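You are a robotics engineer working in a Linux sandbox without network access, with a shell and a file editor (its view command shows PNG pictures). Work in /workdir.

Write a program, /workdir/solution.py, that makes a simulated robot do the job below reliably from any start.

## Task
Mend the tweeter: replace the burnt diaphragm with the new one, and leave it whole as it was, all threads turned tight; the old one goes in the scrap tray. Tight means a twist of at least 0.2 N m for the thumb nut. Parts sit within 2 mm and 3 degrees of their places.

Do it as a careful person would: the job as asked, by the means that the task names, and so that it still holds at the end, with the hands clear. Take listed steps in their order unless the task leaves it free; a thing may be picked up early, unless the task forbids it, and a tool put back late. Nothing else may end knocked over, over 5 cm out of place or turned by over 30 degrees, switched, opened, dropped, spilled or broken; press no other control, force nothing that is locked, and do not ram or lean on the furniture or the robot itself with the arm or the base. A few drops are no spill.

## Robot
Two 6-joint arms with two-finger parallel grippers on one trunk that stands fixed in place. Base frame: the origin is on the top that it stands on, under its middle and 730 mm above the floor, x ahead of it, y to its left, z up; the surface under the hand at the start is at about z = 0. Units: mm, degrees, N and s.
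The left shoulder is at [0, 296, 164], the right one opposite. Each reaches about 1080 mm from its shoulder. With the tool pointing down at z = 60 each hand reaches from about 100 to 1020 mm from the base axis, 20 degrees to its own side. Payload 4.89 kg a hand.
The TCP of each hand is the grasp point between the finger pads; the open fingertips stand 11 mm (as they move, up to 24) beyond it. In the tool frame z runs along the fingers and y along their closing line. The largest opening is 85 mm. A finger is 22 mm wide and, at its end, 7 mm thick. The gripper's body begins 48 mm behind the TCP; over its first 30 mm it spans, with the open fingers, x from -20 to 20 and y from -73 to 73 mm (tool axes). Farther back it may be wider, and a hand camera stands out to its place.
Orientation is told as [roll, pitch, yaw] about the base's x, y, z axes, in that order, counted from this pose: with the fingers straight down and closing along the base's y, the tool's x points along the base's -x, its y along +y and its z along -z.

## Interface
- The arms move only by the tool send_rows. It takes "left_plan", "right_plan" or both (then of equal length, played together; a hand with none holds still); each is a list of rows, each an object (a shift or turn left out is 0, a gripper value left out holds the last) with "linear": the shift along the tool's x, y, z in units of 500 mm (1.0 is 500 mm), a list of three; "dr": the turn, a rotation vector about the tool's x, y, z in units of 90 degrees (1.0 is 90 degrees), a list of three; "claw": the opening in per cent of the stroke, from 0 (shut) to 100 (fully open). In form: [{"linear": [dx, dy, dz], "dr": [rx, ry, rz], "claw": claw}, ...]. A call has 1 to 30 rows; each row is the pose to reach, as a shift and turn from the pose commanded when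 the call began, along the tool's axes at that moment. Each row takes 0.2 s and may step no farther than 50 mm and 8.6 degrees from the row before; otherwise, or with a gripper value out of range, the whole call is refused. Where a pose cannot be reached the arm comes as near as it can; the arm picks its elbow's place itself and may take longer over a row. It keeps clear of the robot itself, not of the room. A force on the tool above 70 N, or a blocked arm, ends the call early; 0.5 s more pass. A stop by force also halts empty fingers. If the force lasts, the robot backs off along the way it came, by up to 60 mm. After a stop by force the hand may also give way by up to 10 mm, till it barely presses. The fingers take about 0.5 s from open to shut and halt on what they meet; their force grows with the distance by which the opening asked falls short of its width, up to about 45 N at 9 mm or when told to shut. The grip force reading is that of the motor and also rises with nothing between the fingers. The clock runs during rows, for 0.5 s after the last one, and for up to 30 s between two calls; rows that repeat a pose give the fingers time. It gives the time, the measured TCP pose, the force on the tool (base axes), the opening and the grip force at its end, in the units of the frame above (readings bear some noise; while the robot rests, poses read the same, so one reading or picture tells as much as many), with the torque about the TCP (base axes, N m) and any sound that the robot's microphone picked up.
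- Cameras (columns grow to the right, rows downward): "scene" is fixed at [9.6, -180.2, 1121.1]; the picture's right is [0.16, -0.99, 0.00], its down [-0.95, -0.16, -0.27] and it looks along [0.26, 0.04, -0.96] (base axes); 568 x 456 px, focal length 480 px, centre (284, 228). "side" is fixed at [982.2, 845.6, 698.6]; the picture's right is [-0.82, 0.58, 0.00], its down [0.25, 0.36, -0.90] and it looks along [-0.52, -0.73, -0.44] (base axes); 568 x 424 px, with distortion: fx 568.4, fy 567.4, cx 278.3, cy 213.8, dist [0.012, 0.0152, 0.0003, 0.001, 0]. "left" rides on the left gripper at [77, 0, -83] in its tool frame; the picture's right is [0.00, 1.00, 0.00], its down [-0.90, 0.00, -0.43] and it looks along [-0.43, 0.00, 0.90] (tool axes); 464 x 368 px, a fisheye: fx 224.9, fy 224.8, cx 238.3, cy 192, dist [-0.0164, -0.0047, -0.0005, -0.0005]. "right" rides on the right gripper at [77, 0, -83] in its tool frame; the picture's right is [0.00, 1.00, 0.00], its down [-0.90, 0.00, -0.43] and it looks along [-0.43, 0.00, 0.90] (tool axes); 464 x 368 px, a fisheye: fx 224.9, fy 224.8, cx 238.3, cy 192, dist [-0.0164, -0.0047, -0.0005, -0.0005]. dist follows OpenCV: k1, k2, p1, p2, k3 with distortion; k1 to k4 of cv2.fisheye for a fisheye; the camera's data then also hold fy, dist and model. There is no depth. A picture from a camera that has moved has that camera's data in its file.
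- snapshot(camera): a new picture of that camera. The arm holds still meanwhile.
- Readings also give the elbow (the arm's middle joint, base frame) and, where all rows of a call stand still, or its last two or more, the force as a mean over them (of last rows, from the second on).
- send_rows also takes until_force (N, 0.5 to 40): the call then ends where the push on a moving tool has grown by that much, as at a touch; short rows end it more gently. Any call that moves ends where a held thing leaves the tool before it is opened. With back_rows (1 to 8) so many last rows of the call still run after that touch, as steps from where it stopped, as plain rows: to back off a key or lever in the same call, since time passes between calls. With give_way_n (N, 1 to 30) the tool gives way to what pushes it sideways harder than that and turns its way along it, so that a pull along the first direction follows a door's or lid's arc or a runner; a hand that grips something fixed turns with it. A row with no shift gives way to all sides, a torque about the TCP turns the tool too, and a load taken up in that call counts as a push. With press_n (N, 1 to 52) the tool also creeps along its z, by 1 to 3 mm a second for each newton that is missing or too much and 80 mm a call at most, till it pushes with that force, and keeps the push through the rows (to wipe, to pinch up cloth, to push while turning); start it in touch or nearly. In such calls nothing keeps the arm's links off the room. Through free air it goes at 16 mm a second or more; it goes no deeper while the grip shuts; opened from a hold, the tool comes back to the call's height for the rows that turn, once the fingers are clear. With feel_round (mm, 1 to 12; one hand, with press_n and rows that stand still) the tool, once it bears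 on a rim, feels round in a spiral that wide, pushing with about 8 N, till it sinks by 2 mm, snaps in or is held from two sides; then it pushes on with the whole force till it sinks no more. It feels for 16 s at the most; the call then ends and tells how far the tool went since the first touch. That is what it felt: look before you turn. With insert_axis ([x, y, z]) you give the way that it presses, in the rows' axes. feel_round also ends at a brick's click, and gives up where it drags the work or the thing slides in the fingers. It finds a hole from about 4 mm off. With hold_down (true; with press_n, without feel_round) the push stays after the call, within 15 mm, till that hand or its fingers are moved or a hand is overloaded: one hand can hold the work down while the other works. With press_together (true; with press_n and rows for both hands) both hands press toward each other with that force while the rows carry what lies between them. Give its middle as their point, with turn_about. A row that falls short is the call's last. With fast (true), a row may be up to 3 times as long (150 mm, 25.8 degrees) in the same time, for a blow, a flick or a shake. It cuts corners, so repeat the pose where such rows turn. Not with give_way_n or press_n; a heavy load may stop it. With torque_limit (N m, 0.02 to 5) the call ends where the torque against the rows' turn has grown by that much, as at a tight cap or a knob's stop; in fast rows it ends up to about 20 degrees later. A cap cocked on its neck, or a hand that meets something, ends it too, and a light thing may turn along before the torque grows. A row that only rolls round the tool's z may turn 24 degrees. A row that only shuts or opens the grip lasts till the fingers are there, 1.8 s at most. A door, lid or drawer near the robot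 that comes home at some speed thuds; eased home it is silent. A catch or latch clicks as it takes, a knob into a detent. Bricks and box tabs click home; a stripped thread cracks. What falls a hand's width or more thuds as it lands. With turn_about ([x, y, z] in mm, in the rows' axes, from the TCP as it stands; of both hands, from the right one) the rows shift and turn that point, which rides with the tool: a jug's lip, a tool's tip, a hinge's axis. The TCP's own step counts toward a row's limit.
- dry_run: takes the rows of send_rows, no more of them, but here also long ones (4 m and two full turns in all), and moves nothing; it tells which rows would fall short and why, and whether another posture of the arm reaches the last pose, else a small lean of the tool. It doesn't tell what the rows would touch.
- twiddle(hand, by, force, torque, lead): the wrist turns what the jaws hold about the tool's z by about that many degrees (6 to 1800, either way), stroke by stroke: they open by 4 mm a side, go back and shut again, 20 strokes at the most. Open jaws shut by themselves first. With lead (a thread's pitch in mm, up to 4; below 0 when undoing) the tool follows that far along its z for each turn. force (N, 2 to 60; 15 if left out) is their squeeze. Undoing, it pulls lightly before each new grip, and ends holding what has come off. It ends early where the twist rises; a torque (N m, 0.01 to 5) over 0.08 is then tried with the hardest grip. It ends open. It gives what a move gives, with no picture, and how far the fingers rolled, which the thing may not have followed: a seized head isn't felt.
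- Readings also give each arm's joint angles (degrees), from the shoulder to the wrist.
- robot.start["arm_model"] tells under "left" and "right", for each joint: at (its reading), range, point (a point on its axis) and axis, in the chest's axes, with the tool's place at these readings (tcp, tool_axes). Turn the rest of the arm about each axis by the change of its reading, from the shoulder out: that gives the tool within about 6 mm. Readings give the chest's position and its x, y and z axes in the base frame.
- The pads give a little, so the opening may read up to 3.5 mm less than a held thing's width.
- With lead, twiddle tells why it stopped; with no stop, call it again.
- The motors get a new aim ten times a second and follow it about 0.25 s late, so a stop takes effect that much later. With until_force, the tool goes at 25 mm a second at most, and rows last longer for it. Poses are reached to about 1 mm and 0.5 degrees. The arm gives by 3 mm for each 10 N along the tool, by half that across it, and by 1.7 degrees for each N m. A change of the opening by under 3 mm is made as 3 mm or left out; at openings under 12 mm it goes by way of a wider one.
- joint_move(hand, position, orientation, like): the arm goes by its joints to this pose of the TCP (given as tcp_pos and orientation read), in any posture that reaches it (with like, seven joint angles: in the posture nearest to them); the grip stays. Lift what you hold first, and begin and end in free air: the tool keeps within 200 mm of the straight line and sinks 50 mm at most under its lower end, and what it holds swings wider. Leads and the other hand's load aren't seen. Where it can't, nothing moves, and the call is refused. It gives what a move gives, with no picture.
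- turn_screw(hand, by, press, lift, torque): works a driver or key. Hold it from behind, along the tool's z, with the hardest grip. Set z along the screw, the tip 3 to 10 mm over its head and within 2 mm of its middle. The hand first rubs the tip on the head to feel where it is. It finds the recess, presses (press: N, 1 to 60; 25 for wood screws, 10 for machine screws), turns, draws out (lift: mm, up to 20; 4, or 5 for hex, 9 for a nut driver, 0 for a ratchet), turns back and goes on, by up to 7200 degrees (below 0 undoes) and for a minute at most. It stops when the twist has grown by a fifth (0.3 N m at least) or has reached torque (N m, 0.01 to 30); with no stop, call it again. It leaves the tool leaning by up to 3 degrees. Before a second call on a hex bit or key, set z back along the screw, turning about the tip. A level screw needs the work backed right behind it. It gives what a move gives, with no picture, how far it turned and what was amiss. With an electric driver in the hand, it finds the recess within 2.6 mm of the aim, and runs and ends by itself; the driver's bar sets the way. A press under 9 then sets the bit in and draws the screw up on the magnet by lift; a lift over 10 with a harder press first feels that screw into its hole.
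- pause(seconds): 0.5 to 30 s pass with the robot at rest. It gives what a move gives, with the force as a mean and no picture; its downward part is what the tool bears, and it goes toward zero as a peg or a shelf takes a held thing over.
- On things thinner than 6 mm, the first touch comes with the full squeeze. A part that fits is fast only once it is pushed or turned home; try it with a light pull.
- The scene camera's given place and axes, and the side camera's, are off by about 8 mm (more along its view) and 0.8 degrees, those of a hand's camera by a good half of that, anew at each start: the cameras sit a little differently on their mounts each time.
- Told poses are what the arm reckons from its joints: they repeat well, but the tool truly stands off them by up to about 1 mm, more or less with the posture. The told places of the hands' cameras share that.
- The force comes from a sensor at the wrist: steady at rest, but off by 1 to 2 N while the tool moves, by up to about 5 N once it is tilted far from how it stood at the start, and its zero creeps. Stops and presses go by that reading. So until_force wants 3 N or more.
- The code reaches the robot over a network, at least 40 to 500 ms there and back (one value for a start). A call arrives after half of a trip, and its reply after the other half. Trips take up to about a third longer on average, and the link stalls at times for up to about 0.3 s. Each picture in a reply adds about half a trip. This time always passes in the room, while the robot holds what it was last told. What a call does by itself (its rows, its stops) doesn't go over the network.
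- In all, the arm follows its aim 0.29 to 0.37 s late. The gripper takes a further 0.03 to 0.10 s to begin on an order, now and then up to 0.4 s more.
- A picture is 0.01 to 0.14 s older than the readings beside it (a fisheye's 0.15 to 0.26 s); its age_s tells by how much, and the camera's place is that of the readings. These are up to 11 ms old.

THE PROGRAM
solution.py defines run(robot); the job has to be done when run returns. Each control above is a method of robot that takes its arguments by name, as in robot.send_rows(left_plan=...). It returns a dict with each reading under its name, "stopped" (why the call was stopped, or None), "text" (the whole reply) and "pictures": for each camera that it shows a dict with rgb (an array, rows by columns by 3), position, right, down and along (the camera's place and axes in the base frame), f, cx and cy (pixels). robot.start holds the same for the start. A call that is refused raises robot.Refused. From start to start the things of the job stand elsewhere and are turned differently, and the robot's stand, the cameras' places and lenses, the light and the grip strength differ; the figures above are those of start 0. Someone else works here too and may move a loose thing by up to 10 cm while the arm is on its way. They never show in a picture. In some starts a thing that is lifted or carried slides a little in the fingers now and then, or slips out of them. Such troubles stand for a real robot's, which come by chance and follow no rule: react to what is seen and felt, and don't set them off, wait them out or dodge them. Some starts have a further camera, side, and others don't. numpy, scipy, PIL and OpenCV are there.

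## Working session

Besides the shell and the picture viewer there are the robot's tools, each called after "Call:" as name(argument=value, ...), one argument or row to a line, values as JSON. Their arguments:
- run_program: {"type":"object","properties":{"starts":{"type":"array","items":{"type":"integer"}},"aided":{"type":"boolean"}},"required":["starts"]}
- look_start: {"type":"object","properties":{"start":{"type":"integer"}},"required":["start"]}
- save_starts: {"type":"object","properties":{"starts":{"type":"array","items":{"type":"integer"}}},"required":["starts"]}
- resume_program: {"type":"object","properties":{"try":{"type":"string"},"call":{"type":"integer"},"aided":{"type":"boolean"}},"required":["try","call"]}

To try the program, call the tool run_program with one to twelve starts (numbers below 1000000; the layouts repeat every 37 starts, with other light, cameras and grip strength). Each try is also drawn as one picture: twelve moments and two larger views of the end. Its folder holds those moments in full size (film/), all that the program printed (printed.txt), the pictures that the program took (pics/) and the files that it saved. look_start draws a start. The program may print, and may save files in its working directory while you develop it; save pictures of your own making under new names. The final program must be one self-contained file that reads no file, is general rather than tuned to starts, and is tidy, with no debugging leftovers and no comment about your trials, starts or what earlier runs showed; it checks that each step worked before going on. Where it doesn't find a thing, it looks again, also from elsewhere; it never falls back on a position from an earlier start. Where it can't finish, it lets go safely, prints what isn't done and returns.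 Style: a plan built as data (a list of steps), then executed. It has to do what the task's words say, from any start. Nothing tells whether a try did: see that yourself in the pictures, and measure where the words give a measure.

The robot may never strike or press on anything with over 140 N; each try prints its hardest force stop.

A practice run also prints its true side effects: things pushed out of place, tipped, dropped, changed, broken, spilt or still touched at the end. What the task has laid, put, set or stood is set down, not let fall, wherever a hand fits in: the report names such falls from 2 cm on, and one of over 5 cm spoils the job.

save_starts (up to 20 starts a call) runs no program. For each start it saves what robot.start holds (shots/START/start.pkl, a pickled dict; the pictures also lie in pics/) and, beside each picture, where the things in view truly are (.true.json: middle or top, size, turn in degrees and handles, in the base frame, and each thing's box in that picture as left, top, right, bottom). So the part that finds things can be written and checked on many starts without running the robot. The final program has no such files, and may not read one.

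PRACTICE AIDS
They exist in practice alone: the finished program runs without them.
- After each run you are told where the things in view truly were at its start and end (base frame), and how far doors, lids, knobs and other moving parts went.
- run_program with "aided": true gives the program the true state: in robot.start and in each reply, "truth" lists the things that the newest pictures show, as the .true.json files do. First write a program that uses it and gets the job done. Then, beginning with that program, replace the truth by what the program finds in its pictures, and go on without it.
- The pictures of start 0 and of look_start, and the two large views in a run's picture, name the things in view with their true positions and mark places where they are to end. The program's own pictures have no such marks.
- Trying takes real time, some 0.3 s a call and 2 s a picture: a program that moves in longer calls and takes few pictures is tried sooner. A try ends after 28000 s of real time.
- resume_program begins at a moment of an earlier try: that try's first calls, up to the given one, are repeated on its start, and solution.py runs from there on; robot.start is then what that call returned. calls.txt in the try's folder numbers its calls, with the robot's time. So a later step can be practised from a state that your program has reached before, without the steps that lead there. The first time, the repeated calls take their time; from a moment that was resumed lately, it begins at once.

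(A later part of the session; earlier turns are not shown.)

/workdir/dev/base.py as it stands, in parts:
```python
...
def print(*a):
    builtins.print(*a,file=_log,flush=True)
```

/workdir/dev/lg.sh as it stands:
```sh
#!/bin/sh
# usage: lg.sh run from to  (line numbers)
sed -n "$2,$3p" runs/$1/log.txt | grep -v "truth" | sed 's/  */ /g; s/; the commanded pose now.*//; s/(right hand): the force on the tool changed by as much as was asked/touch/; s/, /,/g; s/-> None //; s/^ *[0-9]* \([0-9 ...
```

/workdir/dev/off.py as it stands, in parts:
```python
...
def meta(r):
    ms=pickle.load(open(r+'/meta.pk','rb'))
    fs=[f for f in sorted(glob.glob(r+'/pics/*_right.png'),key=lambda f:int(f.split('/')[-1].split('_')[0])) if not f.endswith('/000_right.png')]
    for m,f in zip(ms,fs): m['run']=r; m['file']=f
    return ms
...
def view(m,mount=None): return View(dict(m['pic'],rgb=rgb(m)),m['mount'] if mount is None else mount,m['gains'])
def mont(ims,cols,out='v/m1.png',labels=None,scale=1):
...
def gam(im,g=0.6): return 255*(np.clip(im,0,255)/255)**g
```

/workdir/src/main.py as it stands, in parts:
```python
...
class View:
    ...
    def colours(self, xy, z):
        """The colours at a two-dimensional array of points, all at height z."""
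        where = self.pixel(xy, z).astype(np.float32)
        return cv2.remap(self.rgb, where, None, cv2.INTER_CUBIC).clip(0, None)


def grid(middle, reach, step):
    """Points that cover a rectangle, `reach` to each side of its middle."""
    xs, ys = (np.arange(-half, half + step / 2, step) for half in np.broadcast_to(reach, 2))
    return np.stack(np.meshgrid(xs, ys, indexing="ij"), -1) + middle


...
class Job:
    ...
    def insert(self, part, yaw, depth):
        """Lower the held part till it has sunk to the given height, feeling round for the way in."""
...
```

```bash
cd /workdir && dev/lg.sh 019_start1016 655 860
```

```text
1097 roll(150.50,123.00) -> False A[ 0.9 -0.2 0.3 -1.2] P[360.6,-64.2,122.7] O[0.0,0.2,151.7] F[0.2,-0.6,1.8] T[-0.01,0.06,0.25] w25.8 gf34
1098 roll(148.50,123.00) -> False A[ 0.9 -0.2 0.3 -1.5] P[360.6,-64.2,122.7] O[0.0,0.2,150.0] F[0.2,-1.1,2.0] T[0.08,0.04,0.24] w25.5 gf34
1099 roll(146.50,123.00) -> False A[ 0.9 -0.2 0.4 -1.1] P[360.6,-64.2,122.6] O[-0.1,0.0,147.6] F[-2.5,-0.9,2.6] T[-0.05,0.07,0.2] w25.5 gf34
1101 roll(144.50,123.00) -> False A[ 0.9 -0.2 0.4 -1. ] P[360.6,-64.2,122.6] O[-0.1,0.0,145.5] F[0.5,-1.3,1.3] T[0.07,0.23,0.12] w25.5 gf34
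1102 roll(142.50,123.00) -> False A[ 0.7 -0.1 0.4 -1.5] P[360.8,-64.3,122.6] O[0.0,0.0,144.0] F[-2.7,-1.9,2.3] T[0.01,0.05,0.28] w25.5 gf34
1103 roll(140.50,123.00) -> False A[ 0.6 -0. 0.3 -1.5] P[360.9,-64.4,122.7] O[0.0,0.0,142.0] F[1.2,-0.2,2.0] T[-0.02,-0.01,0.35] w25.5 gf34
1104 roll(138.50,123.00) -> False A[ 1.4 -0.6 0.4 -1.5] P[360.1,-63.8,122.6] O[0.0,0.0,140.0] F[-1.8,-2.7,2.1] T[0.04,-0.05,0.37] w25.5 gf33
1106 grip(35) A[ 0.3 -0.6 -0.4 -0.9] P[361.2,-63.8,123.4] O[0.0,0.0,139.4] F[0.33,-0.6,1.58] T[0.08,0.08,0.02] w35.4 gf0
1108 ===== refit nut 3 middle [396.73 -33.84] studs 100.97301327437162
1108 locate_tweeter()
1108 locate(cover)
1112 find light 5.6 base 48 score 0.96 [396.58 -32.99] [-0.15 0.85]
1112 threefold 99.73
1112 locate(nut 3)
1114 find not_mat 12.5 base 0 score 0.97 [281.76 49.39] [0.49 0.09]
1114 reach_for(nut 3,0)
1116 grip(39) A[ 2.4 -0.2 0. -1. ] P[362.9,46.2,170.0] O[0.4,-0.1,1.0] F[1.15,-0.46,1.69] T[0.08,0.15,0.01] w39.1 gf0
1128 settle([281.76 49.39 64. 0. 0. 0. ]) A[-0. 0.3 0.5 0. ] P[281.8,49.1,63.5] O[0.4,-0.1,0.0] F[0.3,0.6,2.2] T[-0.09,0.05,0.01] w39.1 gf0
1128 find not_mat 12.5 base 0 score 0.97 [281.35 48.82] [-0.41 -0.57]
1131 lower(44,3,5) -> False A[-0.1 0.1 -0.3 0. ] P[281.9,49.3,44.3] O[0.3,-0.1,0.0] F[0.1,-0.1,2.3] T[-0.01,0.03,0.03] w39.1 gf0
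1132 grip(16.00) A[-0. 0.1 -0.4 0. ] P[281.8,49.3,44.4] O[0.3,-0.1,0.0] F[0.31,-0.13,2.78] T[-0.1,0.13,0.03] w25.8 gf34
1132 underside [ 0.11 0. 44.4 ]
1136 lift(nut 3) A[ 0.1 0.6 -0.1 0. ] P[281.7,48.8,170.1] O[0.3,-0.1,0.0] F[0.0,-0.3,0.9] T[0.04,0.0,0.01] w25.8 gf34
1136 locate_tweeter()
1136 locate(cover)
1138 find light 5.6 base 48 score 0.96 [396.79 -33.05] [ 0.21 -0.06]
1138 threefold 99.61
1138 screw_on(nut 3)
1140 dry right hand would fall short: row 27 (row 27: joint 6 at its end (1 is at the shoulder); short by 1.0 mm and 22.0 degrees; another posture of the arm reaches the 
1140 free_yaws([439.94 -48.99],123) -> [-128.90 175.60] A[0.4 0.6 0. 0. ] P[439.5,-49.6,170.0] O[0.4,-0.1,0.0] F[0.5,-0.2,1.0] T[0.02,0.09,0.0] w25.8 gf34
1140 insert(nut 3,0.00,85.00)
1143 lower(144.40,5,4) -> False A[ 0.1 0.3 -0. 0. ] P[439.8,-49.3,144.4] O[0.4,-0.1,0.0] F[0.1,-0.5,2.1] T[0.06,0.01,0.02] w25.8 gf34
1145 settle([439.94 -48.99 141.4 0. 0. 0. ],[ 0.11 0. 44.4 ]) A[-0. 0.2 -0.4 0. ] P[440.1,-49.2,141.8] O[0.4,-0.1,0.0] F[0.4,-0.5,1.7] T[0.06,0.06,0.02] w25.8 gf34
1148 ! stopped in row 12 touch
1148 lower(126.40,1,3) -> True A[0.1 0.9 0. 0. ] P[440.0,-49.9,132.4] O[0.3,-0.1,0.0] F[1.0,-0.3,2.2] T[-0.08,0.13,0.02] w25.8 gf34
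1152 settle([439.94 -48.69 136.4 0. 0. 0. ],[ 0.11 0. 44.4 ]) A[0.1 0.3 0.3 0. ] P[440.0,-49.0,136.1] O[0.4,-0.1,0.0] F[0.1,-0.4,1.0] T[0.04,0.02,0.02] w25.8 gf34
1154 ! stopped in row 7 touch
1154 lower(126.40,1,3) -> True A[0.2 0.2 0. 0. ] P[439.9,-48.9,132.9] O[0.4,-0.1,0.0] F[0.7,-0.1,2.1] T[0.03,0.07,0.02] w25.8 gf34
1158 settle([440.54 -48.99 136.4 0. 0. 0. ],[ 0.11 0. 44.4 ]) A[0.1 0.3 0.1 0. ] P[440.6,-49.3,136.3] O[0.4,-0.1,0.0] F[0.2,0.3,1.3] T[-0.05,0.04,0.01] w25.8 gf34
1160 ! stopped in row 7 touch
1160 lower(126.40,1,3) -> True A[0.1 0.4 0. 0. ] P[440.6,-49.4,133.1] O[0.4,-0.1,0.0] F[0.8,-0.2,2.5] T[0.03,0.09,0.01] w25.8 gf34
1163 settle([439.24 -49.09 136.4 0. 0. 0. ],[ 0.11 0. 44.4 ]) A[ 0.1 0.3 -0.3 0. ] P[439.3,-49.4,136.7] O[0.4,-0.1,0.0] F[0.3,-0.1,0.6] T[0.0,0.05,0.01] w25.8 gf34
1165 ! stopped in row 6 touch
1165 lower(126.40,1,3) -> True A[-0. 0.8 0. 0. ] P[439.4,-49.9,132.7] O[0.3,-0.1,0.0] F[1.4,-0.8,2.7] T[-0.05,0.15,0.02] w25.8 gf34
1169 settle([439.14 -48.79 136.4 0. 0. 0. ],[ 0.11 0. 44.4 ]) A[0.3 0.1 0.4 0. ] P[439.0,-48.9,136.0] O[0.4,-0.1,0.0] F[0.4,-0.1,1.5] T[-0.01,0.06,0.01] w25.8 gf34
1171 ! stopped in row 6 touch
1171 lower(126.40,1,3) -> True A[0.4 0.2 0. 0. ] P[438.9,-49.0,132.9] O[0.4,-0.1,0.0] F[0.6,-1.0,2.3] T[0.13,0.08,0.02] w25.8 gf34
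1174 settle([440.44 -48.19 136.4 0. 0. 0. ],[ 0.11 0. 44.4 ]) A[-0. 0.3 0.1 0. ] P[440.6,-48.5,136.3] O[0.4,-0.1,0.0] F[0.3,-0.2,0.8] T[0.01,0.04,0.02] w25.8 gf34
1176 ! stopped in row 6 touch
1176 lower(126.40,1,3) -> True A[0.1 0.6 0. 0. ] P[440.5,-48.8,133.1] O[0.4,-0.1,0.0] F[0.8,-0.1,2.8] T[0.01,0.11,0.03] w25.8 gf34
1183 settle([439.54 -47.99 136.4 0. 0. 0. ],[ 0.11 0. 44.4 ]) A[ 0.1 0.1 -0. 0. ] P[439.6,-48.1,136.4] O[0.4,-0.1,0.0] F[0.9,-0.3,1.4] T[0.03,0.15,0.03] w25.8 gf34
1184 ! stopped in row 6 touch
1184 lower(126.40,1,3) -> True A[0.2 0.2 0. 0. ] P[439.5,-48.2,132.9] O[0.3,-0.1,0.0] F[0.2,0.5,2.6] T[-0.07,0.03,0.02] w25.8 gf34
1187 settle([439.54 -48.99 136.4 0. 0. 0. ],[ 0.11 0. 44.4 ]) A[-0. 0.4 0.2 0. ] P[439.7,-49.4,136.2] O[0.4,-0.1,0.0] F[0.4,-0.4,1.6] T[0.05,0.06,0.01] w25.8 gf34
1189 ! stopped in row 7 touch
1189 lower(126.40,1,3) -> True A[0.2 0.3 0. 0. ] P[439.5,-49.3,133.0] O[0.4,-0.1,0.0] F[0.4,-0.1,2.5] T[0.01,0.06,0.01] w25.8 gf34
1194 settle([440.74 -49.79 136.4 0. 0. 0. ],[ 0.11 0. 44.4 ]) A[ 0.3 0.1 -0.2 0. ] P[440.6,-49.9,136.6] O[0.4,-0.1,0.0] F[0.9,0.2,1.2] T[-0.04,0.14,0.02] w25.8 gf34
1196 ! stopped in row 7 touch
1196 lower(126.40,1,3) -> True A[0.6 0.6 0. 0. ] P[440.3,-50.4,132.1] O[0.3,-0.1,0.0] F[0.1,-0.4,1.6] T[-0.06,0.08,0.02] w25.8 gf34
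1201 settle([441.04 -49.49 136.4 0. 0. 0. ],[ 0.11 0. 44.4 ]) A[-0. 0.3 -0.8 0. ] P[441.2,-49.8,137.2] O[0.4,-0.1,0.0] F[0.5,0.2,1.3] T[-0.04,0.09,0.02] w25.8 gf34
1203 ! stopped in row 7 touch
1203 lower(126.40,1,3) -> True A[0.1 0.6 0. 0. ] P[441.1,-50.1,133.2] O[0.4,-0.1,0.0] F[1.0,0.6,2.5] T[-0.09,0.13,0.03] w25.8 gf34
1206 settle([440.34 -47.79 136.4 0. 0. 0. ],[ 0.11 0. 44.4 ]) A[ 0.1 0.5 -0. 0. ] P[440.4,-48.3,136.4] O[0.4,-0.1,0.0] F[1.1,0.6,1.3] T[-0.1,0.16,0.02] w25.8 gf34
1208 ! stopped in row 7 touch
1208 lower(126.40,1,3) -> True A[0.4 0.5 0. 0. ] P[440.1,-48.3,132.8] O[0.4,-0.1,0.0] F[1.3,0.1,2.1] T[-0.02,0.16,0.04] w25.8 gf34
1211 settle([441.24 -48.69 136.4 0. 0. 0. ],[ 0.11 0. 44.4 ]) A[-0. 0.4 0.6 0. ] P[441.4,-49.1,135.8] O[0.4,-0.1,0.0] F[0.2,-0.4,1.0] T[0.04,0.04,0.02] w25.8 gf34
1213 ! stopped in row 7 touch
1213 lower(126.40,1,3) -> True A[0.3 0.3 0. 0. ] P[441.1,-49.0,133.1] O[0.4,-0.1,0.0] F[1.0,-0.5,2.4] T[0.05,0.13,0.02] w25.8 gf34
1220 settle([438.74 -49.49 136.4 0. 0. 0. ],[ 0.11 0. 44.4 ]) A[-0. 0.1 -0.2 0. ] P[438.9,-49.6,136.6] O[0.4,-0.1,0.0] F[0.3,0.2,1.6] T[-0.04,0.05,0.02] w25.8 gf34
1222 ! stopped in row 7 touch
1222 lower(126.40,1,3) -> True A[-0.1 0.2 0. 0. ] P[439.0,-49.7,132.9] O[0.4,-0.1,0.0] F[0.7,0.2,1.7] T[-0.05,0.08,0.02] w25.8 gf34
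1226 settle([440.84 -47.89 136.4 0. 0. 0. ],[ 0.11 0. 44.4 ]) A[-0.1 0.4 -0.3 0. ] P[441.1,-48.3,136.7] O[0.4,-0.1,0.0] F[0.5,0.4,0.9] T[-0.06,0.09,0.01] w25.8 gf34
1228 ! stopped in row 7 touch
1228 lower(126.40,1,3) -> True A[-0.2 0.6 0. 0. ] P[441.2,-48.5,132.7] O[0.4,-0.1,0.0] F[0.5,0.0,1.7] T[-0.02,0.07,0.02] w25.8 gf34
1229 TROUBLE in insert the nut 3 doesn't go in A[-0.1 0.7 -0.2 0. ] P[441.1,-48.6,136.6] O[0.4,-0.1,0.0] F[1.1,0.2,1.1] T[-0.05,0.17,0.01] w25.8 gf34
1229 TROUBLE in screw_on the nut 3 doesn't go in A[-0.1 0.7 -0.2 0. ] P[441.1,-48.6,136.6] O[0.4,-0.1,0.0] F[1.1,0.2,1.1] T[-0.05,0.17,0.01] w25.8 gf34
1229 FAILED the nut 3 doesn't go in
1229 ===== let_go middle [396.79 -33.05] studs 99.73433232679963
1229 let_go()
1233 lift(nut 3) A[ 0.1 0.4 -0.5 0. ] P[440.9,-48.3,170.5] O[0.4,-0.1,0.0] F[0.8,-0.4,0.5] T[0.05,0.12,0.0] w25.8 gf34
1233 free_spot(nut 3) -> [ 272. -104.] A[ 0.1 0.4 -0.5 0. ] P[440.9,-48.3,170.5] O[0.4,-0.1,0.0] F[0.8,-0.4,0.5] T[0.05,0.12,0.0] w25.8 gf34
1233 set_down(nut 3,[ 272. -104.],0)
1239 lower(52.40,5,4) -> False A[-0.2 0.1 0.3 0. ] P[272.2,-104.1,52.1] O[0.4,-0.1,0.0] F[0.0,-0.6,1.4] T[0.08,0.0,0.02] w25.8 gf34
1242 ! stopped in row 10 touch
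1242 lower(38.40,1.20,3) -> True A[-0.2 0.2 0. 0. ] P[272.2,-104.2,44.1] O[0.4,-0.1,0.0] F[0.1,-0.3,1.6] T[0.04,0.05,0.03] w25.8 gf33
1243 grip(35) A[-0.2 0.2 0. 0. ] P[272.2,-104.2,44.1] O[0.4,-0.1,0.0] F[0.09,-0.08,1.58] T[-0.01,0.04,0.02] w35.7 gf0
1246 grip(47.70) A[-0.1 0.3 -0.1 0. ] P[272.1,-104.3,64.1] O[0.4,-0.1,0.0] F[0.58,0.09,0.97] T[-0.04,0.09,0.0] w47.6 gf0
1249 ===== refit nut 3 middle [396.79 -33.05] studs 99.73433232679963
1249 locate_tweeter()
1249 locate(cover)
1251 find light 5.6 base 48 score 0.95 [396.63 -33. ] [-0.16 0.05]
1251 threefold 99.56
1251 locate(nut 3)
1253 find not_mat 12.5 base 0 score 0.96 [ 271.83 -103.53] [-0.34 0.36]
1253 reach_for(nut 3,0)
1255 grip(39) A[0.3 0. 0.6 0. ] P[355.9,-107.2,169.4] O[0.4,-0.1,0.0] F[0.49,-0.02,2.24] T[-0.01,0.15,0.01] w39.4 gf0
1261 settle([ 271.83 -103.53 64. 0. 0. 0. ]) A[-0.2 -0. 0. 0. ] P[272.0,-103.5,64.0] O[0.4,-0.1,0.0] F[0.2,0.9,3.1] T[-0.14,0.03,0.01] w39.4 gf0
1261 find not_mat 12.5 base 0 score 0.98 [ 271.29 -103.8 ] [-0.53 -0.26]
1263 lower(44,3,5) -> False A[-0.4 -0.3 -0.3 0. ] P[272.2,-103.2,44.3] O[0.4,-0.1,0.0] F[0.3,-0.9,1.9] T[0.11,0.04,0.02] w39.4 gf0
1265 grip(16.00) A[-0.4 -0.3 -0.4 0. ] P[272.2,-103.2,44.4] O[0.4,-0.1,0.0] F[0.11,-0.88,2.59] T[0.1,0.02,0.04] w25.8 gf34
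1265 underside [ 0.45 0. 44.4 ]
1269 lift(nut 3) A[ 0.2 -0. -0.3 0. ] P[271.6,-103.5,170.3] O[0.3,-0.1,0.0] F[0.4,-0.1,-0.2] T[-0.01,0.07,0.01] w25.8 gf34
1269 locate_tweeter()
1269 locate(cover)
1271 find light 5.6 base 48 score 0.95 [396.58 -33.2 ] [-0.05 -0.2 ]
1271 threefold 99.63
1271 screw_on(nut 3)
1273 dry right hand would fall short: row 27 (row 27: joint 6 at its end (1 is at the shoulder); short by 1.0 mm and 22.0 degrees; another posture of the arm reaches the 
1273 free_yaws([439.74 -49.14],123) -> [-129.00 175.50] A[-0.1 0.8 -0.4 0. ] P[439.8,-49.9,170.4] O[0.4,-0.1,0.0] F[0.6,-0.4,1.1] T[0.05,0.1,0.01] w25.8 gf33
1273 insert(nut 3,0.00,85.00)
1276 lower(144.40,5,4) -> False A[-0.1 0.8 -0.2 0. ] P[439.8,-49.9,144.6] O[0.4,-0.1,0.0] F[0.2,-0.5,1.8] T[0.06,0.04,0.02] w25.8 gf33
1277 settle([439.74 -49.14 141.4 0. 0. 0. ],[ 0.45 0. 44.4 ]) A[-0. 0.6 -0.5 0. ] P[440.2,-49.7,141.9] O[0.4,-0.1,0.0] F[0.6,-0.5,0.9] T[0.06,0.1,0.02] w25.8 gf34
1281 ! stopped in row 13 touch
1281 lower(126.40,1,3) -> True A[0.3 1.2 0. 0. ] P[439.9,-50.3,132.1] O[0.3,-0.1,0.0] F[0.3,-0.5,1.7] T[-0.09,0.04,0.03] w25.8 gf33
1283 settle([439.74 -49.04 136.4 0. 0. 0. ],[ 0.45 0. 44.4 ]) A[ 0.2 0.5 -0.2 0. ] P[440.0,-49.5,136.6] O[0.4,-0.1,0.0] F[0.7,-0.1,1.6] T[0.01,0.11,0.02] w25.8 gf34
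1286 ! stopped in row 8 touch
1286 lower(126.40,1,3) -> True A[-0. 1. 0. 0.] P[440.2,-50.0,132.7] O[0.3,-0.1,0.0] F[0.9,-1.2,1.6] T[0.06,0.09,0.03] w25.8 gf33
1288 settle([439.74 -48.84 136.4 0. 0. 0. ],[ 0.45 0. 44.4 ]) A[0.1 0.6 0.2 0. ] P[440.1,-49.4,136.2] O[0.4,-0.1,0.0] F[0.5,-0.2,1.5] T[-0.01,0.07,0.01] w25.8 gf33
1290 ! stopped in row 7 touch
1290 lower(126.40,1,3) -> True A[0.1 0.4 0. 0. ] P[440.1,-49.2,133.3] O[0.4,-0.1,0.0] F[0.6,-0.3,2.3] T[0.04,0.06,0.01] w25.8 gf33
1293 settle([439.04 -49.14 136.4 0. 0. 0. ],[ 0.45 0. 44.4 ]) A[-0.2 0.3 0.6 0. ] P[439.7,-49.4,135.8] O[0.4,-0.1,0.0] F[0.2,0.1,0.8] T[-0.03,0.06,0.01] w25.8 gf34
1295 ! stopped in row 6 touch
1295 lower(126.40,1,3) -> True A[0.1 0.4 0. 0. ] P[439.4,-49.5,133.3] O[0.4,-0.1,0.0] F[0.5,0.2,2.0] T[-0.04,0.07,0.03] w25.8 gf33
1298 settle([440.54 -49.04 136.4 0. 0. 0. ],[ 0.45 0. 44.4 ]) A[0.2 0.1 0.1 0. ] P[440.8,-49.1,136.3] O[0.4,-0.1,0.0] F[0.0,-0.4,0.3] T[0.04,0.02,0.02] w25.8 gf34
1300 ! stopped in row 6 touch
1300 lower(126.40,1,3) -> True A[0.1 0.4 0. 0. ] P[440.9,-49.4,133.3] O[0.4,-0.1,0.0] F[0.5,0.3,1.9] T[-0.04,0.05,0.01] w25.8 gf41
1305 settle([439.64 -48.24 136.4 0. 0. 0. ],[ 0.45 0. 44.4 ]) A[-0. 0.2 -0.2 0. ] P[440.1,-48.4,136.6] O[0.4,-0.1,0.0] F[0.6,-0.2,0.9] T[0.01,0.09,0.02] w25.8 gf42
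1307 ! stopped in row 6 touch
1307 lower(126.40,1,3) -> True A[0.1 0.5 0. 0. ] P[440.0,-48.7,133.2] O[0.3,-0.1,0.0] F[0.4,-0.4,2.0] T[0.05,0.05,0.02] w25.8 gf42
1310 settle([440.44 -48.24 136.4 0. 0. 0. ],[ 0.45 0. 44.4 ]) A[ 0.2 0.2 -0.4 0. ] P[440.7,-48.4,136.8] O[0.4,-0.1,0.0] F[0.8,-0.2,1.5] T[0.02,0.11,0.02] w25.8 gf41
1312 ! stopped in row 6 touch
1312 lower(126.40,1,3) -> True A[0.2 0.3 0. 0. ] P[440.7,-48.5,133.1] O[0.3,-0.1,0.0] F[0.9,0.1,2.3] T[-0.02,0.1,0.01] w25.8 gf42
1315 settle([440.54 -49.84 136.4 0. 0. 0. ],[ 0.45 0. 44.4 ]) A[ 0.3 0.4 -0.3 0. ] P[440.7,-50.2,136.7] O[0.4,-0.1,0.0] F[1.2,-0.1,1.2] T[0.0,0.18,0.02] w25.8 gf42
1317 ! stopped in row 7 touch
1317 lower(126.40,1,3) -> True A[0.5 0.5 0. 0. ] P[440.5,-50.3,132.0] O[0.4,-0.1,0.0] F[0.3,0.2,1.3] T[-0.04,0.05,0.0] w25.8 gf42
1320 settle([438.84 -48.44 136.4 0. 0. 0. ],[ 0.45 0. 44.4 ]) A[ 0.2 0.2 -0.4 0. ] P[439.1,-48.6,136.8] O[0.4,-0.1,0.0] F[0.6,-0.7,0.9] T[0.09,0.08,0.02] w25.8 gf41
1321 ! stopped in row 6 touch
1321 lower(126.40,1,3) -> True A[0.2 0.2 0. 0. ] P[439.1,-48.6,133.4] O[0.3,-0.1,0.0] F[0.6,-0.1,2.0] T[0.0,0.08,0.02] w25.8 gf42
1325 settle([438.74 -49.84 136.4 0. 0. 0. ],[ 0.45 0. 44.4 ]) A[ 0.1 0.3 -0.1 0. ] P[439.1,-50.1,136.5] O[0.4,-0.1,0.0] F[1.1,-0.2,0.7] T[0.01,0.18,0.01] w25.8 gf41
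1327 ! stopped in row 6 touch
1327 lower(126.40,1,3) -> True A[0.3 0.3 0. 0. ] P[438.9,-50.1,133.5] O[0.3,-0.1,0.0] F[0.6,0.0,1.7] T[-0.02,0.08,0.02] w25.8 gf42
1330 settle([440.84 -49.64 136.4 0. 0. 0. ],[ 0.45 0. 44.4 ]) A[-0.1 0.4 0.2 0. ] P[441.4,-50.0,136.2] O[0.3,-0.1,0.0] F[0.7,0.6,1.0] T[-0.09,0.11,0.02] w25.8 gf42
1332 ! stopped in row 7 touch
1332 lower(126.40,1,3) -> True A[0.1 0.4 0. 0. ] P[441.2,-50.0,132.0] O[0.3,-0.1,0.0] F[0.9,-0.3,1.2] T[0.02,0.14,0.03] w25.8 gf42
1335 settle([439.54 -47.84 136.4 0. 0. 0. ],[ 0.45 0. 44.4 ]) A[ 0.3 0.4 -0.8 0. ] P[439.7,-48.2,137.2] O[0.4,-0.1,0.0] F[1.0,-0.5,0.8] T[0.05,0.13,0.01] w25.8 gf42
1337 ! stopped in row 6 touch
1337 lower(126.40,1,3) -> True A[0.2 0.4 0. 0. ] P[439.8,-48.2,133.4] O[0.3,-0.1,0.0] F[1.0,-0.2,2.4] T[0.02,0.12,0.02] w25.8 gf41
1341 settle([441.04 -48.74 136.4 0. 0. 0. ],[ 0.45 0. 44.4 ]) A[ 0.1 0.5 -0. 0. ] P[441.4,-49.2,136.4] O[0.3,-0.1,0.0] F[1.4,0.0,1.0] T[-0.02,0.2,0.01] w25.8 gf41
1343 ! stopped in row 7 touch
1343 lower(126.40,1,3) -> True A[-0.1 0.8 0. 0. ] P[441.6,-49.5,132.7] O[0.3,-0.1,0.0] F[1.7,-0.7,1.8] T[-0.07,0.17,0.02] w25.8 gf41
1346 settle([438.44 -49.04 136.4 0. 0. 0. ],[ 0.45 0. 44.4 ]) A[ 0.1 0.3 -0.1 0. ] P[438.8,-49.3,136.5] O[0.4,-0.1,0.0] F[0.6,-0.2,1.0] T[0.03,0.1,0.01] w25.8 gf41
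1348 ! stopped in row 6 touch
1348 lower(126.40,1,3) -> True A[0.2 0.4 0. 0. ] P[438.7,-49.4,133.6] O[0.3,-0.1,0.0] F[0.7,-0.9,2.0] T[0.13,0.08,0.03] w25.8 gf41
1349 TROUBLE in insert the nut 3 doesn't go in A[ 0.2 0.4 -0. 0. ] P[438.7,-49.4,136.4] O[0.4,-0.1,0.0] F[0.0,0.0,1.7] T[-0.01,0.02,0.01] w25.5 gf41
1349 TROUBLE in screw_on the nut 3 doesn't go in A[ 0.2 0.4 -0. 0. ] P[438.7,-49.4,136.4] O[0.4,-0.1,0.0] F[0.0,0.0,1.7] T[-0.01,0.02,0.01] w25.5 gf41
1349 FAILED the nut 3 doesn't go in
1349 ===== let_go middle [396.58 -33.2 ] studs 99.73433232679963
1349 let_go()
1352 lift(nut 3) A[ 0.2 0.3 -0.2 0. ] P[438.7,-49.3,170.2] O[0.4,-0.1,0.0] F[0.9,-0.2,1.5] T[0.01,0.14,0.0] w25.5 gf42
1352 free_spot(nut 3) -> [ 360. -172.] A[ 0.2 0.3 -0.2 0. ] P[438.7,-49.3,170.2] O[0.4,-0.1,0.0] F[0.9,-0.2,1.5] T[0.01,0.14,0.0] w25.5 gf42
1352 set_down(nut 3,[ 360. -172.],0)
1359 lower(52.40,5,4) -> False A[-0.1 0.1 0.3 0. ] P[360.1,-172.1,52.1] O[0.4,-0.1,0.0] F[0.9,0.1,1.4] T[-0.04,0.15,0.03] w25.5 gf41
1360 ! stopped in row 6 touch
1360 lower(38.40,1.20,3) -> True A[-0.2 0. 0. 0. ] P[360.2,-172.0,47.4] O[0.4,-0.1,0.0] F[0.3,0.0,2.6] T[0.0,0.04,0.02] w25.5 gf41
1362 grip(35) A[-0.2 0. 0. 0. ] P[360.2,-172.0,47.4] O[0.4,-0.1,0.0] F[0.4,-0.14,2.33] T[0.03,0.08,0.02] w35.4 gf0
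1364 grip(47.40) A[-0.1 0. 0.5 0. ] P[360.1,-172.0,63.5] O[0.4,-0.1,0.0] F[0.43,-0.23,0.45] T[0.03,0.11,-0.01] w47.3 gf0
1368 ===== refit nut 3 middle [396.58 -33.2 ] studs 99.73433232679963
1368 locate_tweeter()
1368 locate(cover)
1370 find light 5.6 base 48 score 0.95 [396.67 -32.95] [0.09 0.26]
1370 threefold 99.90
1370 locate(nut 3)
1372 find not_mat 12.5 base 0 score 0.96 [ 358.89 -171.06] [-0.93 0.63]
1372 reach_for(nut 3,0)
1373 grip(39) A[0.3 0.5 0. 0. ] P[443.6,-175.5,170.0] O[0.2,-0.1,0.0] F[0.61,0.98,1.14] T[-0.12,0.1,0.01] w39.1 gf0
1382 settle([ 358.89 -171.06 64. 0. 0. 0. ]) A[-0.3 0.2 0.5 0. ] P[359.2,-171.3,63.5] O[0.2,-0.1,0.0] F[0.5,-0.3,1.5] T[0.02,0.08,0.02] w39.1 gf0
1382 find not_mat 12.5 base 0 score 0.98 [ 358.78 -171.16] [-0.12 -0.11]
1385 lower(44,3,5) -> False A[-0.1 0.1 0.1 0. ] P[359.0,-171.2,43.9] O[0.2,-0.1,0.0] F[0.8,-0.6,2.0] T[0.08,0.12,0.04] w39.1 gf0
1386 grip(16.00) A[-0.1 0.1 0.1 0. ] P[359.0,-171.2,43.9] O[0.2,-0.1,0.0] F[0.71,-0.36,2.28] T[-0.01,0.14,0.03] w25.5 gf34
1386 underside [ 0.18 0. 43.9 ]
1390 lift(nut 3) A[ 0.7 0.4 -0.1 0. ] P[358.2,-171.5,170.1] O[0.2,0.0,0.0] F[0.7,0.4,1.2] T[-0.05,0.11,-0.01] w25.5 gf34
1390 locate_tweeter()
1390 locate(cover)
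1392 find light 5.6 base 48 score 0.96 [396.82 -32.86] [0.15 0.08]
1392 threefold 99.74
1392 screw_on(nut 3)
1394 dry right hand would fall short: row 27 (row 27: joint 6 at its end (1 is at the shoulder); short by 1.0 mm and 22.0 degrees; another posture of the arm reaches the 
1394 free_yaws([439.97 -48.8 ],123) -> [-128.90 175.60] A[-0.1 0.6 -0.5 0. ] P[440.1,-49.4,170.5] O[0.2,-0.1,0.0] F[0.1,-0.9,1.6] T[0.13,0.02,0.01] w25.5 gf34
1394 insert(nut 3,0.00,85.00)
1397 lower(143.90,5,4) -> False A[-0.1 0.5 -1.1 0. ] P[440.1,-49.3,145.0] O[0.2,-0.1,0.0] F[1.4,0.0,1.6] T[-0.02,0.19,0.01] w25.5 gf34
1401 settle([439.97 -48.8 140.9 0. 0. 0. ],[ 0.18 0. 43.9 ]) A[ 0.1 0. -0.6 0. ] P[440.1,-48.8,141.5] O[0.2,-0.1,0.0] F[0.8,-0.2,1.8] T[0.02,0.12,0.01] w25.5 gf34
1404 ! stopped in row 12 touch
1404 lower(125.90,1,3) -> True A[-0. -0.1 0. 0. ] P[440.2,-48.7,132.8] O[0.2,-0.1,0.0] F[1.1,0.0,1.8] T[-0.01,0.14,0.03] w25.5 gf34
1407 settle([439.77 -49.3 135.9 0. 0. 0. ],[ 0.18 0. 43.9 ]) A[0.4 0.2 0.2 0. ] P[439.6,-49.5,135.7] O[0.2,-0.1,0.0] F[0.7,-0.6,0.2] T[0.08,0.11,0.02] w25.5 gf34
```

```bash
cd /workdir && cat > dev/pk.py <<'E'
import sys,glob,re,numpy as np
np.set_printoptions(precision=2,suppress=True,linewidth=220)
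def vec(s): return np.array([float(x) for x in re.split(r'[ ,]+',s.strip())])
def inserts(r):
    out=[];cur=None
    for n,l in enumerate(open(r+'/log.txt'),1):
        m=re.search(r' insert\((.*?), ([-\d.]+), ',l)
        if m and 'TROUBLE' not in l: cur=dict(name=m[1],yaw=float(m[2]),pokes=[],line=n,call=int(l.split()[0]),ok=True); out.append(cur); continue
        if cur is None: continue
        m=re.search(r'settle\(\[(.*?)\], \[(.*?)\]\)',l)
        if m:
            cur.setdefault('seat',vec(m[1])[:2]); cur['u']=vec(m[2]); cur['pokes'].append(None); continue
        m=re.search(r'lower\(.*?P\[(.*?)\] O\[(.*?)\]',l)
        if m and cur['pokes']:
            from scipy.spatial.transform import Rotation
            A=Rotation.from_euler('xyz',vec(m[2]),degrees=True).as_matrix()*[-1,1,-1]
            cur['pokes'][-1]=vec(m[1])+A@cur['u']; continue
        if 'TROUBLE in insert' in l: cur['ok']=False; cur=None
        elif re.search(r' (roll|grip)\(',l): cur=None
    return out
if __name__=='__main__':
  for r in sorted(glob.glob('runs/%s_*'%sys.argv[1])):
    print(r[5:],' | '.join('%s %s%d %s'%(i['name'].replace(' ','')[:4],'' if i['ok'] else 'X',len(i['pokes']),np.round(i['pokes'][-1][:2]-i['seat'],1) if i['ok'] and i['pokes'] else '') for i in inserts(r)))
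E
python3 dev/pk.py 019; python3 dev/pk.py 016; grep -n "threefold\|find light" runs/019_start1016/log.txt | cut -c1-120 | head -60
```

```text
019_start1000 newd 2 [ 0.6 -0.8] | ring 5 [-0.3 -0.3] | cove 1 [ 0.2 -0.5] | nut1 1 [ 0.7 -0. ] | nut2 1 [-0.3 -0.6] | nut3 2 [-0.1 -0.7]
019_start1003 newd 1 [-0.1 -0.2] | ring 1 [ 0.1 -0.1] | cove 1 [-0.3 -0.3] | nut1 1 [-0.1 -0.5] | nut2 4 [ 0.6 -0.3] | nut3 1 [ 0.4 -0.2]
019_start1006 newd 1 [0.5 0.4] | ring 1 [-0.6 -0.1] | cove 1 [-0.3  0.2] | nut1 2 [0.1 0.3] | nut2 1 [ 0.2 -0.1] | nut3 1 [ 0.2 -0.1]
019_start1008 newd 1 [ 0.3 -0.1] | ring 1 [0.3 0.2] | cove 1 [ 0.  -0.4] | nut1 1 [ 0.4 -0.3] | nut2 1 [ 0.2 -0.2] | nut3 2 [-0.1 -0.4]
019_start1011 newd 2 [-0.3 -0.3] | ring 1 [-0.2  0.5] | cove 1 [0.1 0.1] | nut1 1 [-0.3  0.1] | nut2 1 [ 0.1 -0.4] | nut3 1 [ 0.5 -0.1]
019_start1016 newd 11 [ 1.  -0.8] | ring 5 [-0.  -0.6] | cove 1 [-0.1 -0.4] | nut1 11 [ 0.2 -1.7] | nut2 3 [-0.6 -0.9] | nut3 X14  | nut3 X14  | nut3 X14  | nut3 4 [ 0.  -1.7]
019_start1022 newd 1 [ 0.2 -0.2] | ring 1 [0.5 0.3] | cove 1 [-0. -0.] | nut1 1 [0.  0.3] | nut2 1 [0.3 0.2] | nut3 1 [0.6 0. ]
019_start1026 newd X14  | newd 1 [-0.   0.2] | ring 1 [-0. -0.] | cove 1 [ 0.3 -0.1] | nut1 1 [-0.1  0.7] | nut2 2 [0.1 0.5] | nut3 1 [-0.6 -0.1]
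019_start1030 
019_start1031 newd 11 [ 0.2 -0.8] | ring 2 [-0.1 -0.8] | cove 1 [0.1 0.2] | nut1 1 [0.6 0.1] | nut2 1 [-0.1  0.1] | nut3 2 [ 0.6 -0.2]
019_start1035 
019_start999 newd 1 [-0.   0.5] | ring 2 [0.5 0.7] | cove 1 [-0.2 -0.1] | nut1 12 [0.2 0.9] | nut2 3 [ 0.6 -0. ] | nut3 X14  | nut3 6 [ 1.2 -0.2]
016_start1003 
016_start1006 
016_start1008 
016_start1011 
016_start1016 
016_start1018 newd 0  | ring 0  | cove 0  | nut1 0  | nut2 0  | nut3 0 
016_start1022 
016_start1026 
016_start1030 
016_start1031 
016_start1035 
016_start999 
6:   8   15.4    25    find light 5.6 base 48 score 0.90 [399.88 -42.53] [129.88 -42.53]
9:  10   18.0    31    find light 5.6 base 48 score 0.93 [400.65 -39.36] [130.65 -39.36]
13:  12   20.9    38      find light 5.6 base 48 score 0.89 [403.43 -39.63] [ 2.78 -0.27]
17:  14   22.4    43      find light 5.6 base 48 score 0.89 [403.63 -39.47] [0.19 0.17]
19:  17   24.5    48    find light 5.6 base 48 score 0.93 [403.38 -39.98] [-0.25 -0.51]
21:  20   26.4    53    find light 5.6 base 48 score 0.92 [402.1  -37.41] [-1.53  2.05]
23:  23   28.6    57    find light 5.6 base 48 score 0.50 None None
25:  26   30.3    61    find light 5.6 base 48 score 0.86 [403.7  -39.45] [0.07 0.02]
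27:  29   32.5    66    find light 5.6 base 48 score 0.90 [397.82 -41.3 ] [-5.8  -1.83]
29:  32   35.8    73    find light 5.6 base 48 score 0.78 [392.04 -38.17] [-11.59   1.3 ]
31:  35   41.2    80    find light 5.6 base 48 score 0.88 [401.65 -35.98] [-1.98  3.49]
33:  38   44.3    86    find light 5.6 base 48 score 0.60 None None
35:  41   47.3    93    find light 5.6 base 48 score 0.83 [402.83 -34.26] [-0.79  5.21]
37:  41   47.3    93    threefold 100.67
47:  47   54.2   109          find light 5.6 base 48 score 0.96 [396.48 -36.11] [0.16 0.08]
48:  47   54.2   109        threefold 100.74
105: 102  168.9   414          find light 5.6 base 48 score 0.95 [396.57 -35.74] [0.09 0.37]
106: 102  168.9   414        threefold 99.93
168: 163  294.6   743          find light 5.6 base 48 score 0.96 [396.34 -35.54] [-0.23  0.2 ]
169: 163  294.6   743        threefold 99.82
230: 224  418.5  1070        find light 5.6 base 48 score 0.94 [396.71 -35.3 ] [0.37 0.23]
231: 224  418.5  1070      threefold 101.47
237: 230  424.6  1081      find light 5.6 base 48 score 0.93 [396.88 -35.73] [ 0.17 -0.43]
249: 243  447.0  1129      find light 5.6 base 0 score 0.95 [244.4  -27.15] [0.32 0.95]
258: 247  451.5  1137      threefold 101.05
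282: 268  483.2  1200      threefold 100.97
311: 296  521.6  1277      threefold 100.99
330: 312  543.4  1322      threefold 100.92
374: 370  633.0  1524      threefold 101.00
381: 372  634.5  1527      threefold 100.97
398: 386  655.2  1564      threefold 100.98
424: 418  705.3  1669      threefold 100.90
431: 420  706.8  1672      threefold 100.97
434: 422  709.0  1677      find light 5.6 base 0 score 0.96 [244.46 -27.08] [0.06 0.07]
439: 427  714.8  1684      find light 5.6 base 0 score 0.76 [244.11 -27.14] [-0.34 -0.05]
443: 429  718.8  1689    threefold 0.08
456: 442  742.8  1739        find light 5.6 base 48 score 0.95 [397.25 -34.48] [0.31 0.72]
457: 442  742.8  1739      threefold 101.16
458: 442  742.8  1739    find light 5.6 base 48 score 0.97 [397.25 -34.48] [-0. -0.]
463: 444  744.2  1742        find light 5.6 base 48 score 0.96 [397.18 -34.63] [-0.08 -0.15]
464: 444  744.2  1742      threefold 101.17
480: 458  763.9  1774        find light 5.6 base 48 score 0.96 [397.08 -34.35] [-0.1   0.29]
481: 458  763.9  1774      threefold 101.39
577: 565  950.9  2203        find light 5.6 base 48 score 0.93 [396.77 -33.9 ] [-0.31  0.44]
578: 565  950.9  2203      threefold 100.72
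594: 581  974.0  2241        find light 5.6 base 48 score 0.96 [396.73 -33.84] [-0.04  0.06]
595: 581  974.0  2241      threefold 100.68
667: 656 1112.7  2583        find light 5.6 base 48 score 0.96 [396.58 -32.99] [-0.15  0.85]
668: 656 1112.7  2583      threefold 99.73
684: 674 1138.4  2623        find light 5.6 base 48 score 0.96 [396.79 -33.05] [ 0.21 -0.06]
685: 674 1138.4  2623      threefold 99.61
750: 745 1251.7  2867        find light 5.6 base 48 score 0.95 [396.63 -33.  ] [-0.16  0.05]
751: 745 1251.7  2867      threefold 99.56
767: 759 1271.3  2899        find light 5.6 base 48 score 0.95 [396.58 -33.2 ] [-0.05 -0.2 ]
768: 759 1271.3  2899      threefold 99.63
833: 821 1370.1  3109        find light 5.6 base 48 score 0.95 [396.67 -32.95] [0.09 0.26]
834: 821 1370.1  3109      threefold 99.90
850: 837 1392.5  3140        find light 5.6 base 48 score 0.96 [396.82 -32.86] [0.15 0.08]
851: 837 1392.5  3140      threefold 99.74
916: 911 1508.8  3374        find light 5.6 base 48 score 0.96 [396.7  -32.73] [-0.12  0.13]
```

```bash
cd /workdir && cat > dev/t10.py <<'E'
import sys; sys.path.insert(0,'dev')
from off import *
from pk import inserts
ims=[];lab=[]
for r in sorted(glob.glob('runs/019_*')):
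    ms=meta(r)
    for i in inserts(r):
        if not i['name'].startswith('nut') or not i['ok']: continue
        m=[m for m in ms if m['call']<=i['call']][-1]
        v=view(m); g=grid(i['seat'],12,0.2)
        im=gam(v.colours(g,89))[::-1,::-1].copy()
        p=(i['pokes'][-1][:2]-i['seat'])
        c=(int(60-p[1]*5),int(60-p[0]*5))
        cv2.circle(im,c,1,(255,0,0),-1); cv2.circle(im,(60,60),1,(0,255,0),-1)
        ims.append(im); lab.append(r[14:]+' '+i['name'][-1]+' n%d'%len(i['pokes']))
mont(ims,6,labels=lab,scale=1.6)
E
python3 dev/t10.py
```

```text
(no output)
```

View /workdir/v/m1.png

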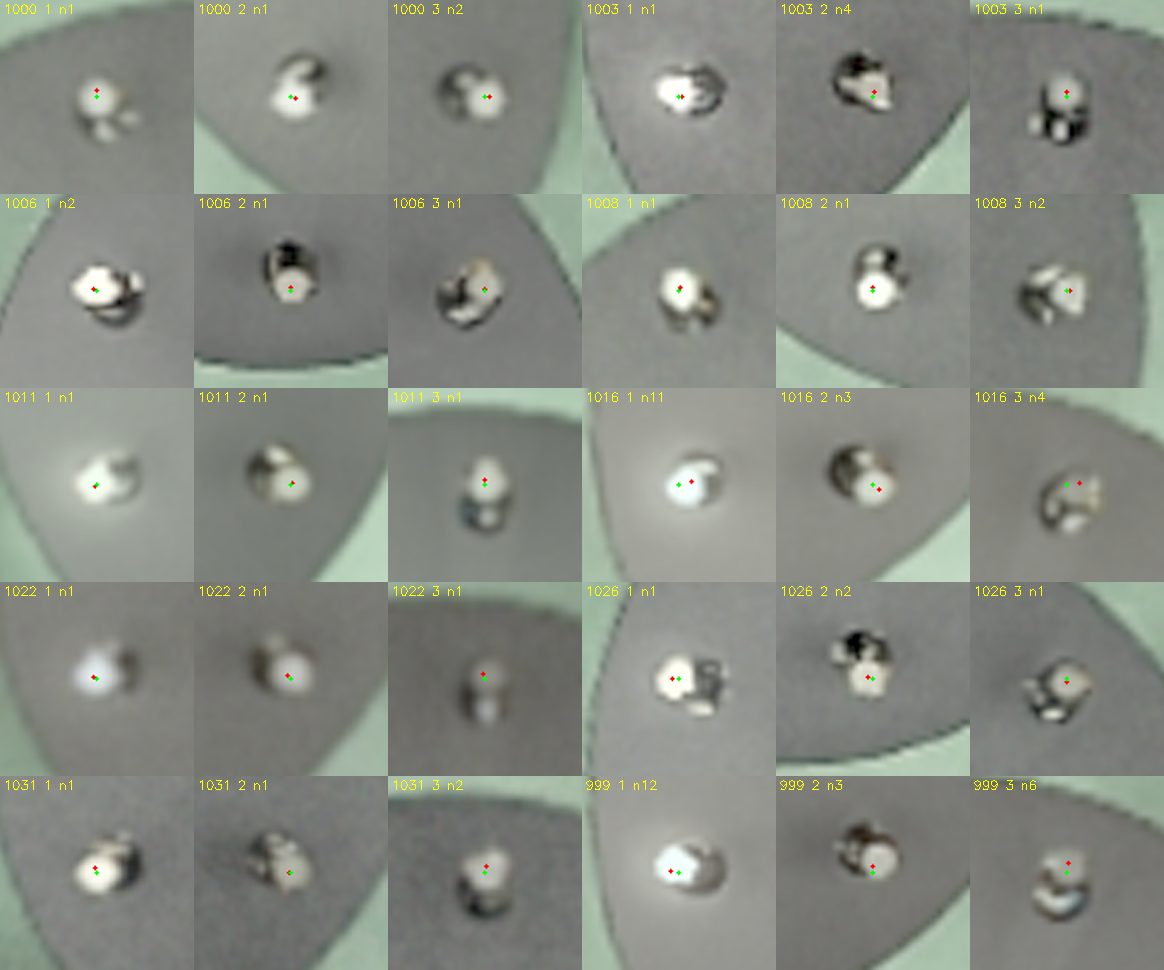

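```bash
cd /workdir && grep -n "left the tool" runs/*/log.txt | cut -c1-260; for r in 019_start1035 019_start1030; do n=$(grep -n "left the tool" runs/$r/log.txt | head -1 | cut -d: -f1); dev/lg.sh $r $((n-6)) $((n+8)); done; grep -n "DROPPED" runs/*/log.txt | cut -c1-420
```

```text
runs/016_start1006/log.txt:156: 161  302.0   744        ! heard: thud | stopped in row 4 (right hand): the held thing left the tool; the commanded pose is now the measured one
runs/016_start1006/log.txt:157: 161  302.0   744      TROUBLE in set_down a move was stopped: stopped in row 4 (right hand): the held thing left the tool; the commanded pose is now the measured one P[196.3, -51.9, 104.6] O[0.3, -0.2, 0.1] F[-0.1, 0.2, 0.0] T[-
runs/016_start1006/log.txt:158: 161  302.0   744    TROUBLE in park a move was stopped: stopped in row 4 (right hand): the held thing left the tool; the commanded pose is now the measured one P[196.3, -51.9, 104.6] O[0.3, -0.2, 0.1] F[-0.1, 0.2, 0.0] T[-0.02, 
runs/016_start1006/log.txt:159: 161  302.0   744  FAILED a move was stopped: stopped in row 4 (right hand): the held thing left the tool; the commanded pose is now the measured one
runs/016_start1016/log.txt:215: 215  392.3   932        ! heard: thud | stopped in row 4 (right hand): the held thing left the tool; the commanded pose is now the measured one
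runs/016_start1016/log.txt:216: 215  392.3   932      TROUBLE in set_down a move was stopped: stopped in row 4 (right hand): the held thing left the tool; the commanded pose is now the measured one P[255.6, -4.2, 169.8] O[0.1, -0.1, -0.3] F[-0.2, -0.1, 1.5] T[
runs/016_start1016/log.txt:217: 215  392.3   932    TROUBLE in park a move was stopped: stopped in row 4 (right hand): the held thing left the tool; the commanded pose is now the measured one P[255.6, -4.2, 169.8] O[0.1, -0.1, -0.3] F[-0.2, -0.1, 1.5] T[0.04, 
runs/016_start1016/log.txt:218: 215  392.3   932  FAILED a move was stopped: stopped in row 4 (right hand): the held thing left the tool; the commanded pose is now the measured one
runs/019_start1030/log.txt:315: 297  519.0  1224        ! heard: thud | stopped in row 5 (right hand): the held thing left the tool; the commanded pose is now the measured one
runs/019_start1030/log.txt:316: 297  519.0  1224      TROUBLE in locate the hand didn't get to its place (stopped in row 5 (right hand): the held thing left the tool; the commanded pose is now the measured one) A[0.  0.  0.2 0. ] P[321.1, 8.1, 169.8] O[0.2, 0.
runs/019_start1030/log.txt:317: 297  519.0  1224    TROUBLE in locate_tweeter the hand didn't get to its place (stopped in row 5 (right hand): the held thing left the tool; the commanded pose is now the measured one) A[0.  0.  0.2 0. ] P[321.1, 8.1, 169.8] O[0
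runs/019_start1030/log.txt:318: 297  519.0  1224  FAILED the hand didn't get to its place (stopped in row 5 (right hand): the held thing left the tool; the commanded pose is now the measured one)
runs/019_start1035/log.txt:231: 222  375.2   980    ! stopped in row 3 (right hand): the held thing left the tool; the commanded pose is now the measured one
runs/019_start1035/log.txt:232: 222  375.2   980  TROUBLE in lift the hand didn't get to its place (stopped in row 3 (right hand): the held thing left the tool; the commanded pose is now the measured one) A[-0.3 -0.4  0.  -0.1] P[335.6, -29.4, 171.0] O[0.0, 0.
runs/019_start1035/log.txt:233: 222  375.2   980  FAILED the hand didn't get to its place (stopped in row 3 (right hand): the held thing left the tool; the commanded pose is now the measured one)
368 settle([335.27 -29.81 127. 0. 0. 25.26]) A[-0. -0.2 -0.3 -0.1] P[335.3,-29.6,127.3] O[0.0,0.1,25.4] F[0.2,0.1,0.3] T[0.0,0.02,0.0] w59.1 gf0
368 find light 5.6 base 48 score 0.93 [335.47 -30.11] [ 0.2 -0.3]
371 lower(105,3,5) -> False A[-0.2 -0.4 -0.4 -0.1] P[335.5,-29.4,105.4] O[0.0,0.2,25.4] F[0.0,0.1,1.1] T[0.01,-0.01,0.01] w59.1 gf0
372 grip(36.00) A[-0.2 -0.4 -0.8 -0.1] P[335.5,-29.4,105.8] O[0.0,0.1,25.4] F[-0.12,-0.05,1.73] T[0.01,0.0,0.01] w45.9 gf41
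372 underside [ 0.28 0. 57.8 ]
375 ! stopped in row 3 (right hand): the held thing left the tool; the commanded pose is now the measured one
375 TROUBLE in lift the hand didn't get to its place (stopped in row 3 (right hand): the held thing left the tool; the commanded pose is now the measured one) A[-0.3 -0.4
375 FAILED the hand didn't get to its place (stopped in row 3 (right hand): the held thing left the tool; the commanded pose is now the measured one)
375 ===== let_go middle [335.27 -29.81] studs 25.260603023692966
375 let_go()
376 grip(48.50) A[-0.3 -0.3 0.3 -0.1] P[335.6,-29.5,170.7] O[0.0,0.1,25.4] F[0.26,0.0,0.05] T[-0.01,-0.02,-0.01] w48.3 gf0
378 DROPPED cover at [335.6 -29.4] {'name': 'back cover','centre': [335.0,-30.0,73.0],'size': [120.0,120.0,49.0],'yaw': -65.0,'tilt': 0,'foot_top_z': [48.0,98.0]}
512 lower(29.00,3,5) -> False A[ 0. -0.1 0.3 0.1] P[409.2,153.6,28.7] O[-0.1,0.1,-0.1] F[-0.9,-0.7,0.3] T[0.12,-0.14,-0.02] w70.6 gf0
513 grip(48.00) A[ 0. -0.1 0. 0.1] P[409.2,153.6,29.0] O[-0.1,0.1,-0.1] F[-0.78,-0.64,1.12] T[0.09,-0.1,-0.01] w57.7 gf31
513 underside [-0.06 0. 25. ]
517 lift(new diaphragm) A[ 0.6 -0.1 0.2 0.1] P[408.6,153.6,169.8] O[-0.1,0.1,-0.1] F[-0.5,-0.4,-0.5] T[0.08,-0.08,-0.03] w57.7 gf31
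517 locate_tweeter()
517 locate(tweeter)
519 ! heard: thud | stopped in row 5 (right hand): the held thing left the tool; the commanded pose is now the measured one
519 TROUBLE in locate the hand didn't get to its place (stopped in row 5 (right hand): the held thing left the tool; the commanded pose is now the measured one) A[0. 0. 0
519 TROUBLE in locate_tweeter the hand didn't get to its place (stopped in row 5 (right hand): the held thing left the tool; the commanded pose is now the measured one) A
519 FAILED the hand didn't get to its place (stopped in row 5 (right hand): the held thing left the tool; the commanded pose is now the measured one)
519 ===== let_go middle [ 147.21 -154.61] studs 87.44447147473693
519 let_go()
520 grip(58.40) A[-0.1 -0.3 0.1 0. ] P[321.2,8.4,169.9] O[0.0,0.0,0.0] F[-0.25,-0.43,-0.04] T[0.08,-0.04,-0.02] w58.5 gf0
522 DROPPED new diaphragm at [321.1 8.1] {'name': 'diaphragm','centre': [271.0,-17.0,-16.0],'size': [58.0,58.0,23.0],'yaw': 127.0,'tilt': 180,'foot_top_z': [-28.0,-5.0]}
runs/019_start1030/log.txt:323: 300  522.1  1233    DROPPED new diaphragm at [321.1   8.1] {'name': 'diaphragm', 'centre': [271.0, -17.0, -16.0], 'size': [58.0, 58.0, 23.0], 'yaw': 127.0, 'tilt': 180, 'foot_top_z': [-28.0, -5.0]}
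runs/019_start1035/log.txt:238: 225  378.1   986    DROPPED cover at [335.6 -29.4] {'name': 'back cover', 'centre': [335.0, -30.0, 73.0], 'size': [120.0, 120.0, 49.0], 'yaw': -65.0, 'tilt': 0, 'foot_top_z': [48.0, 98.0]}
```

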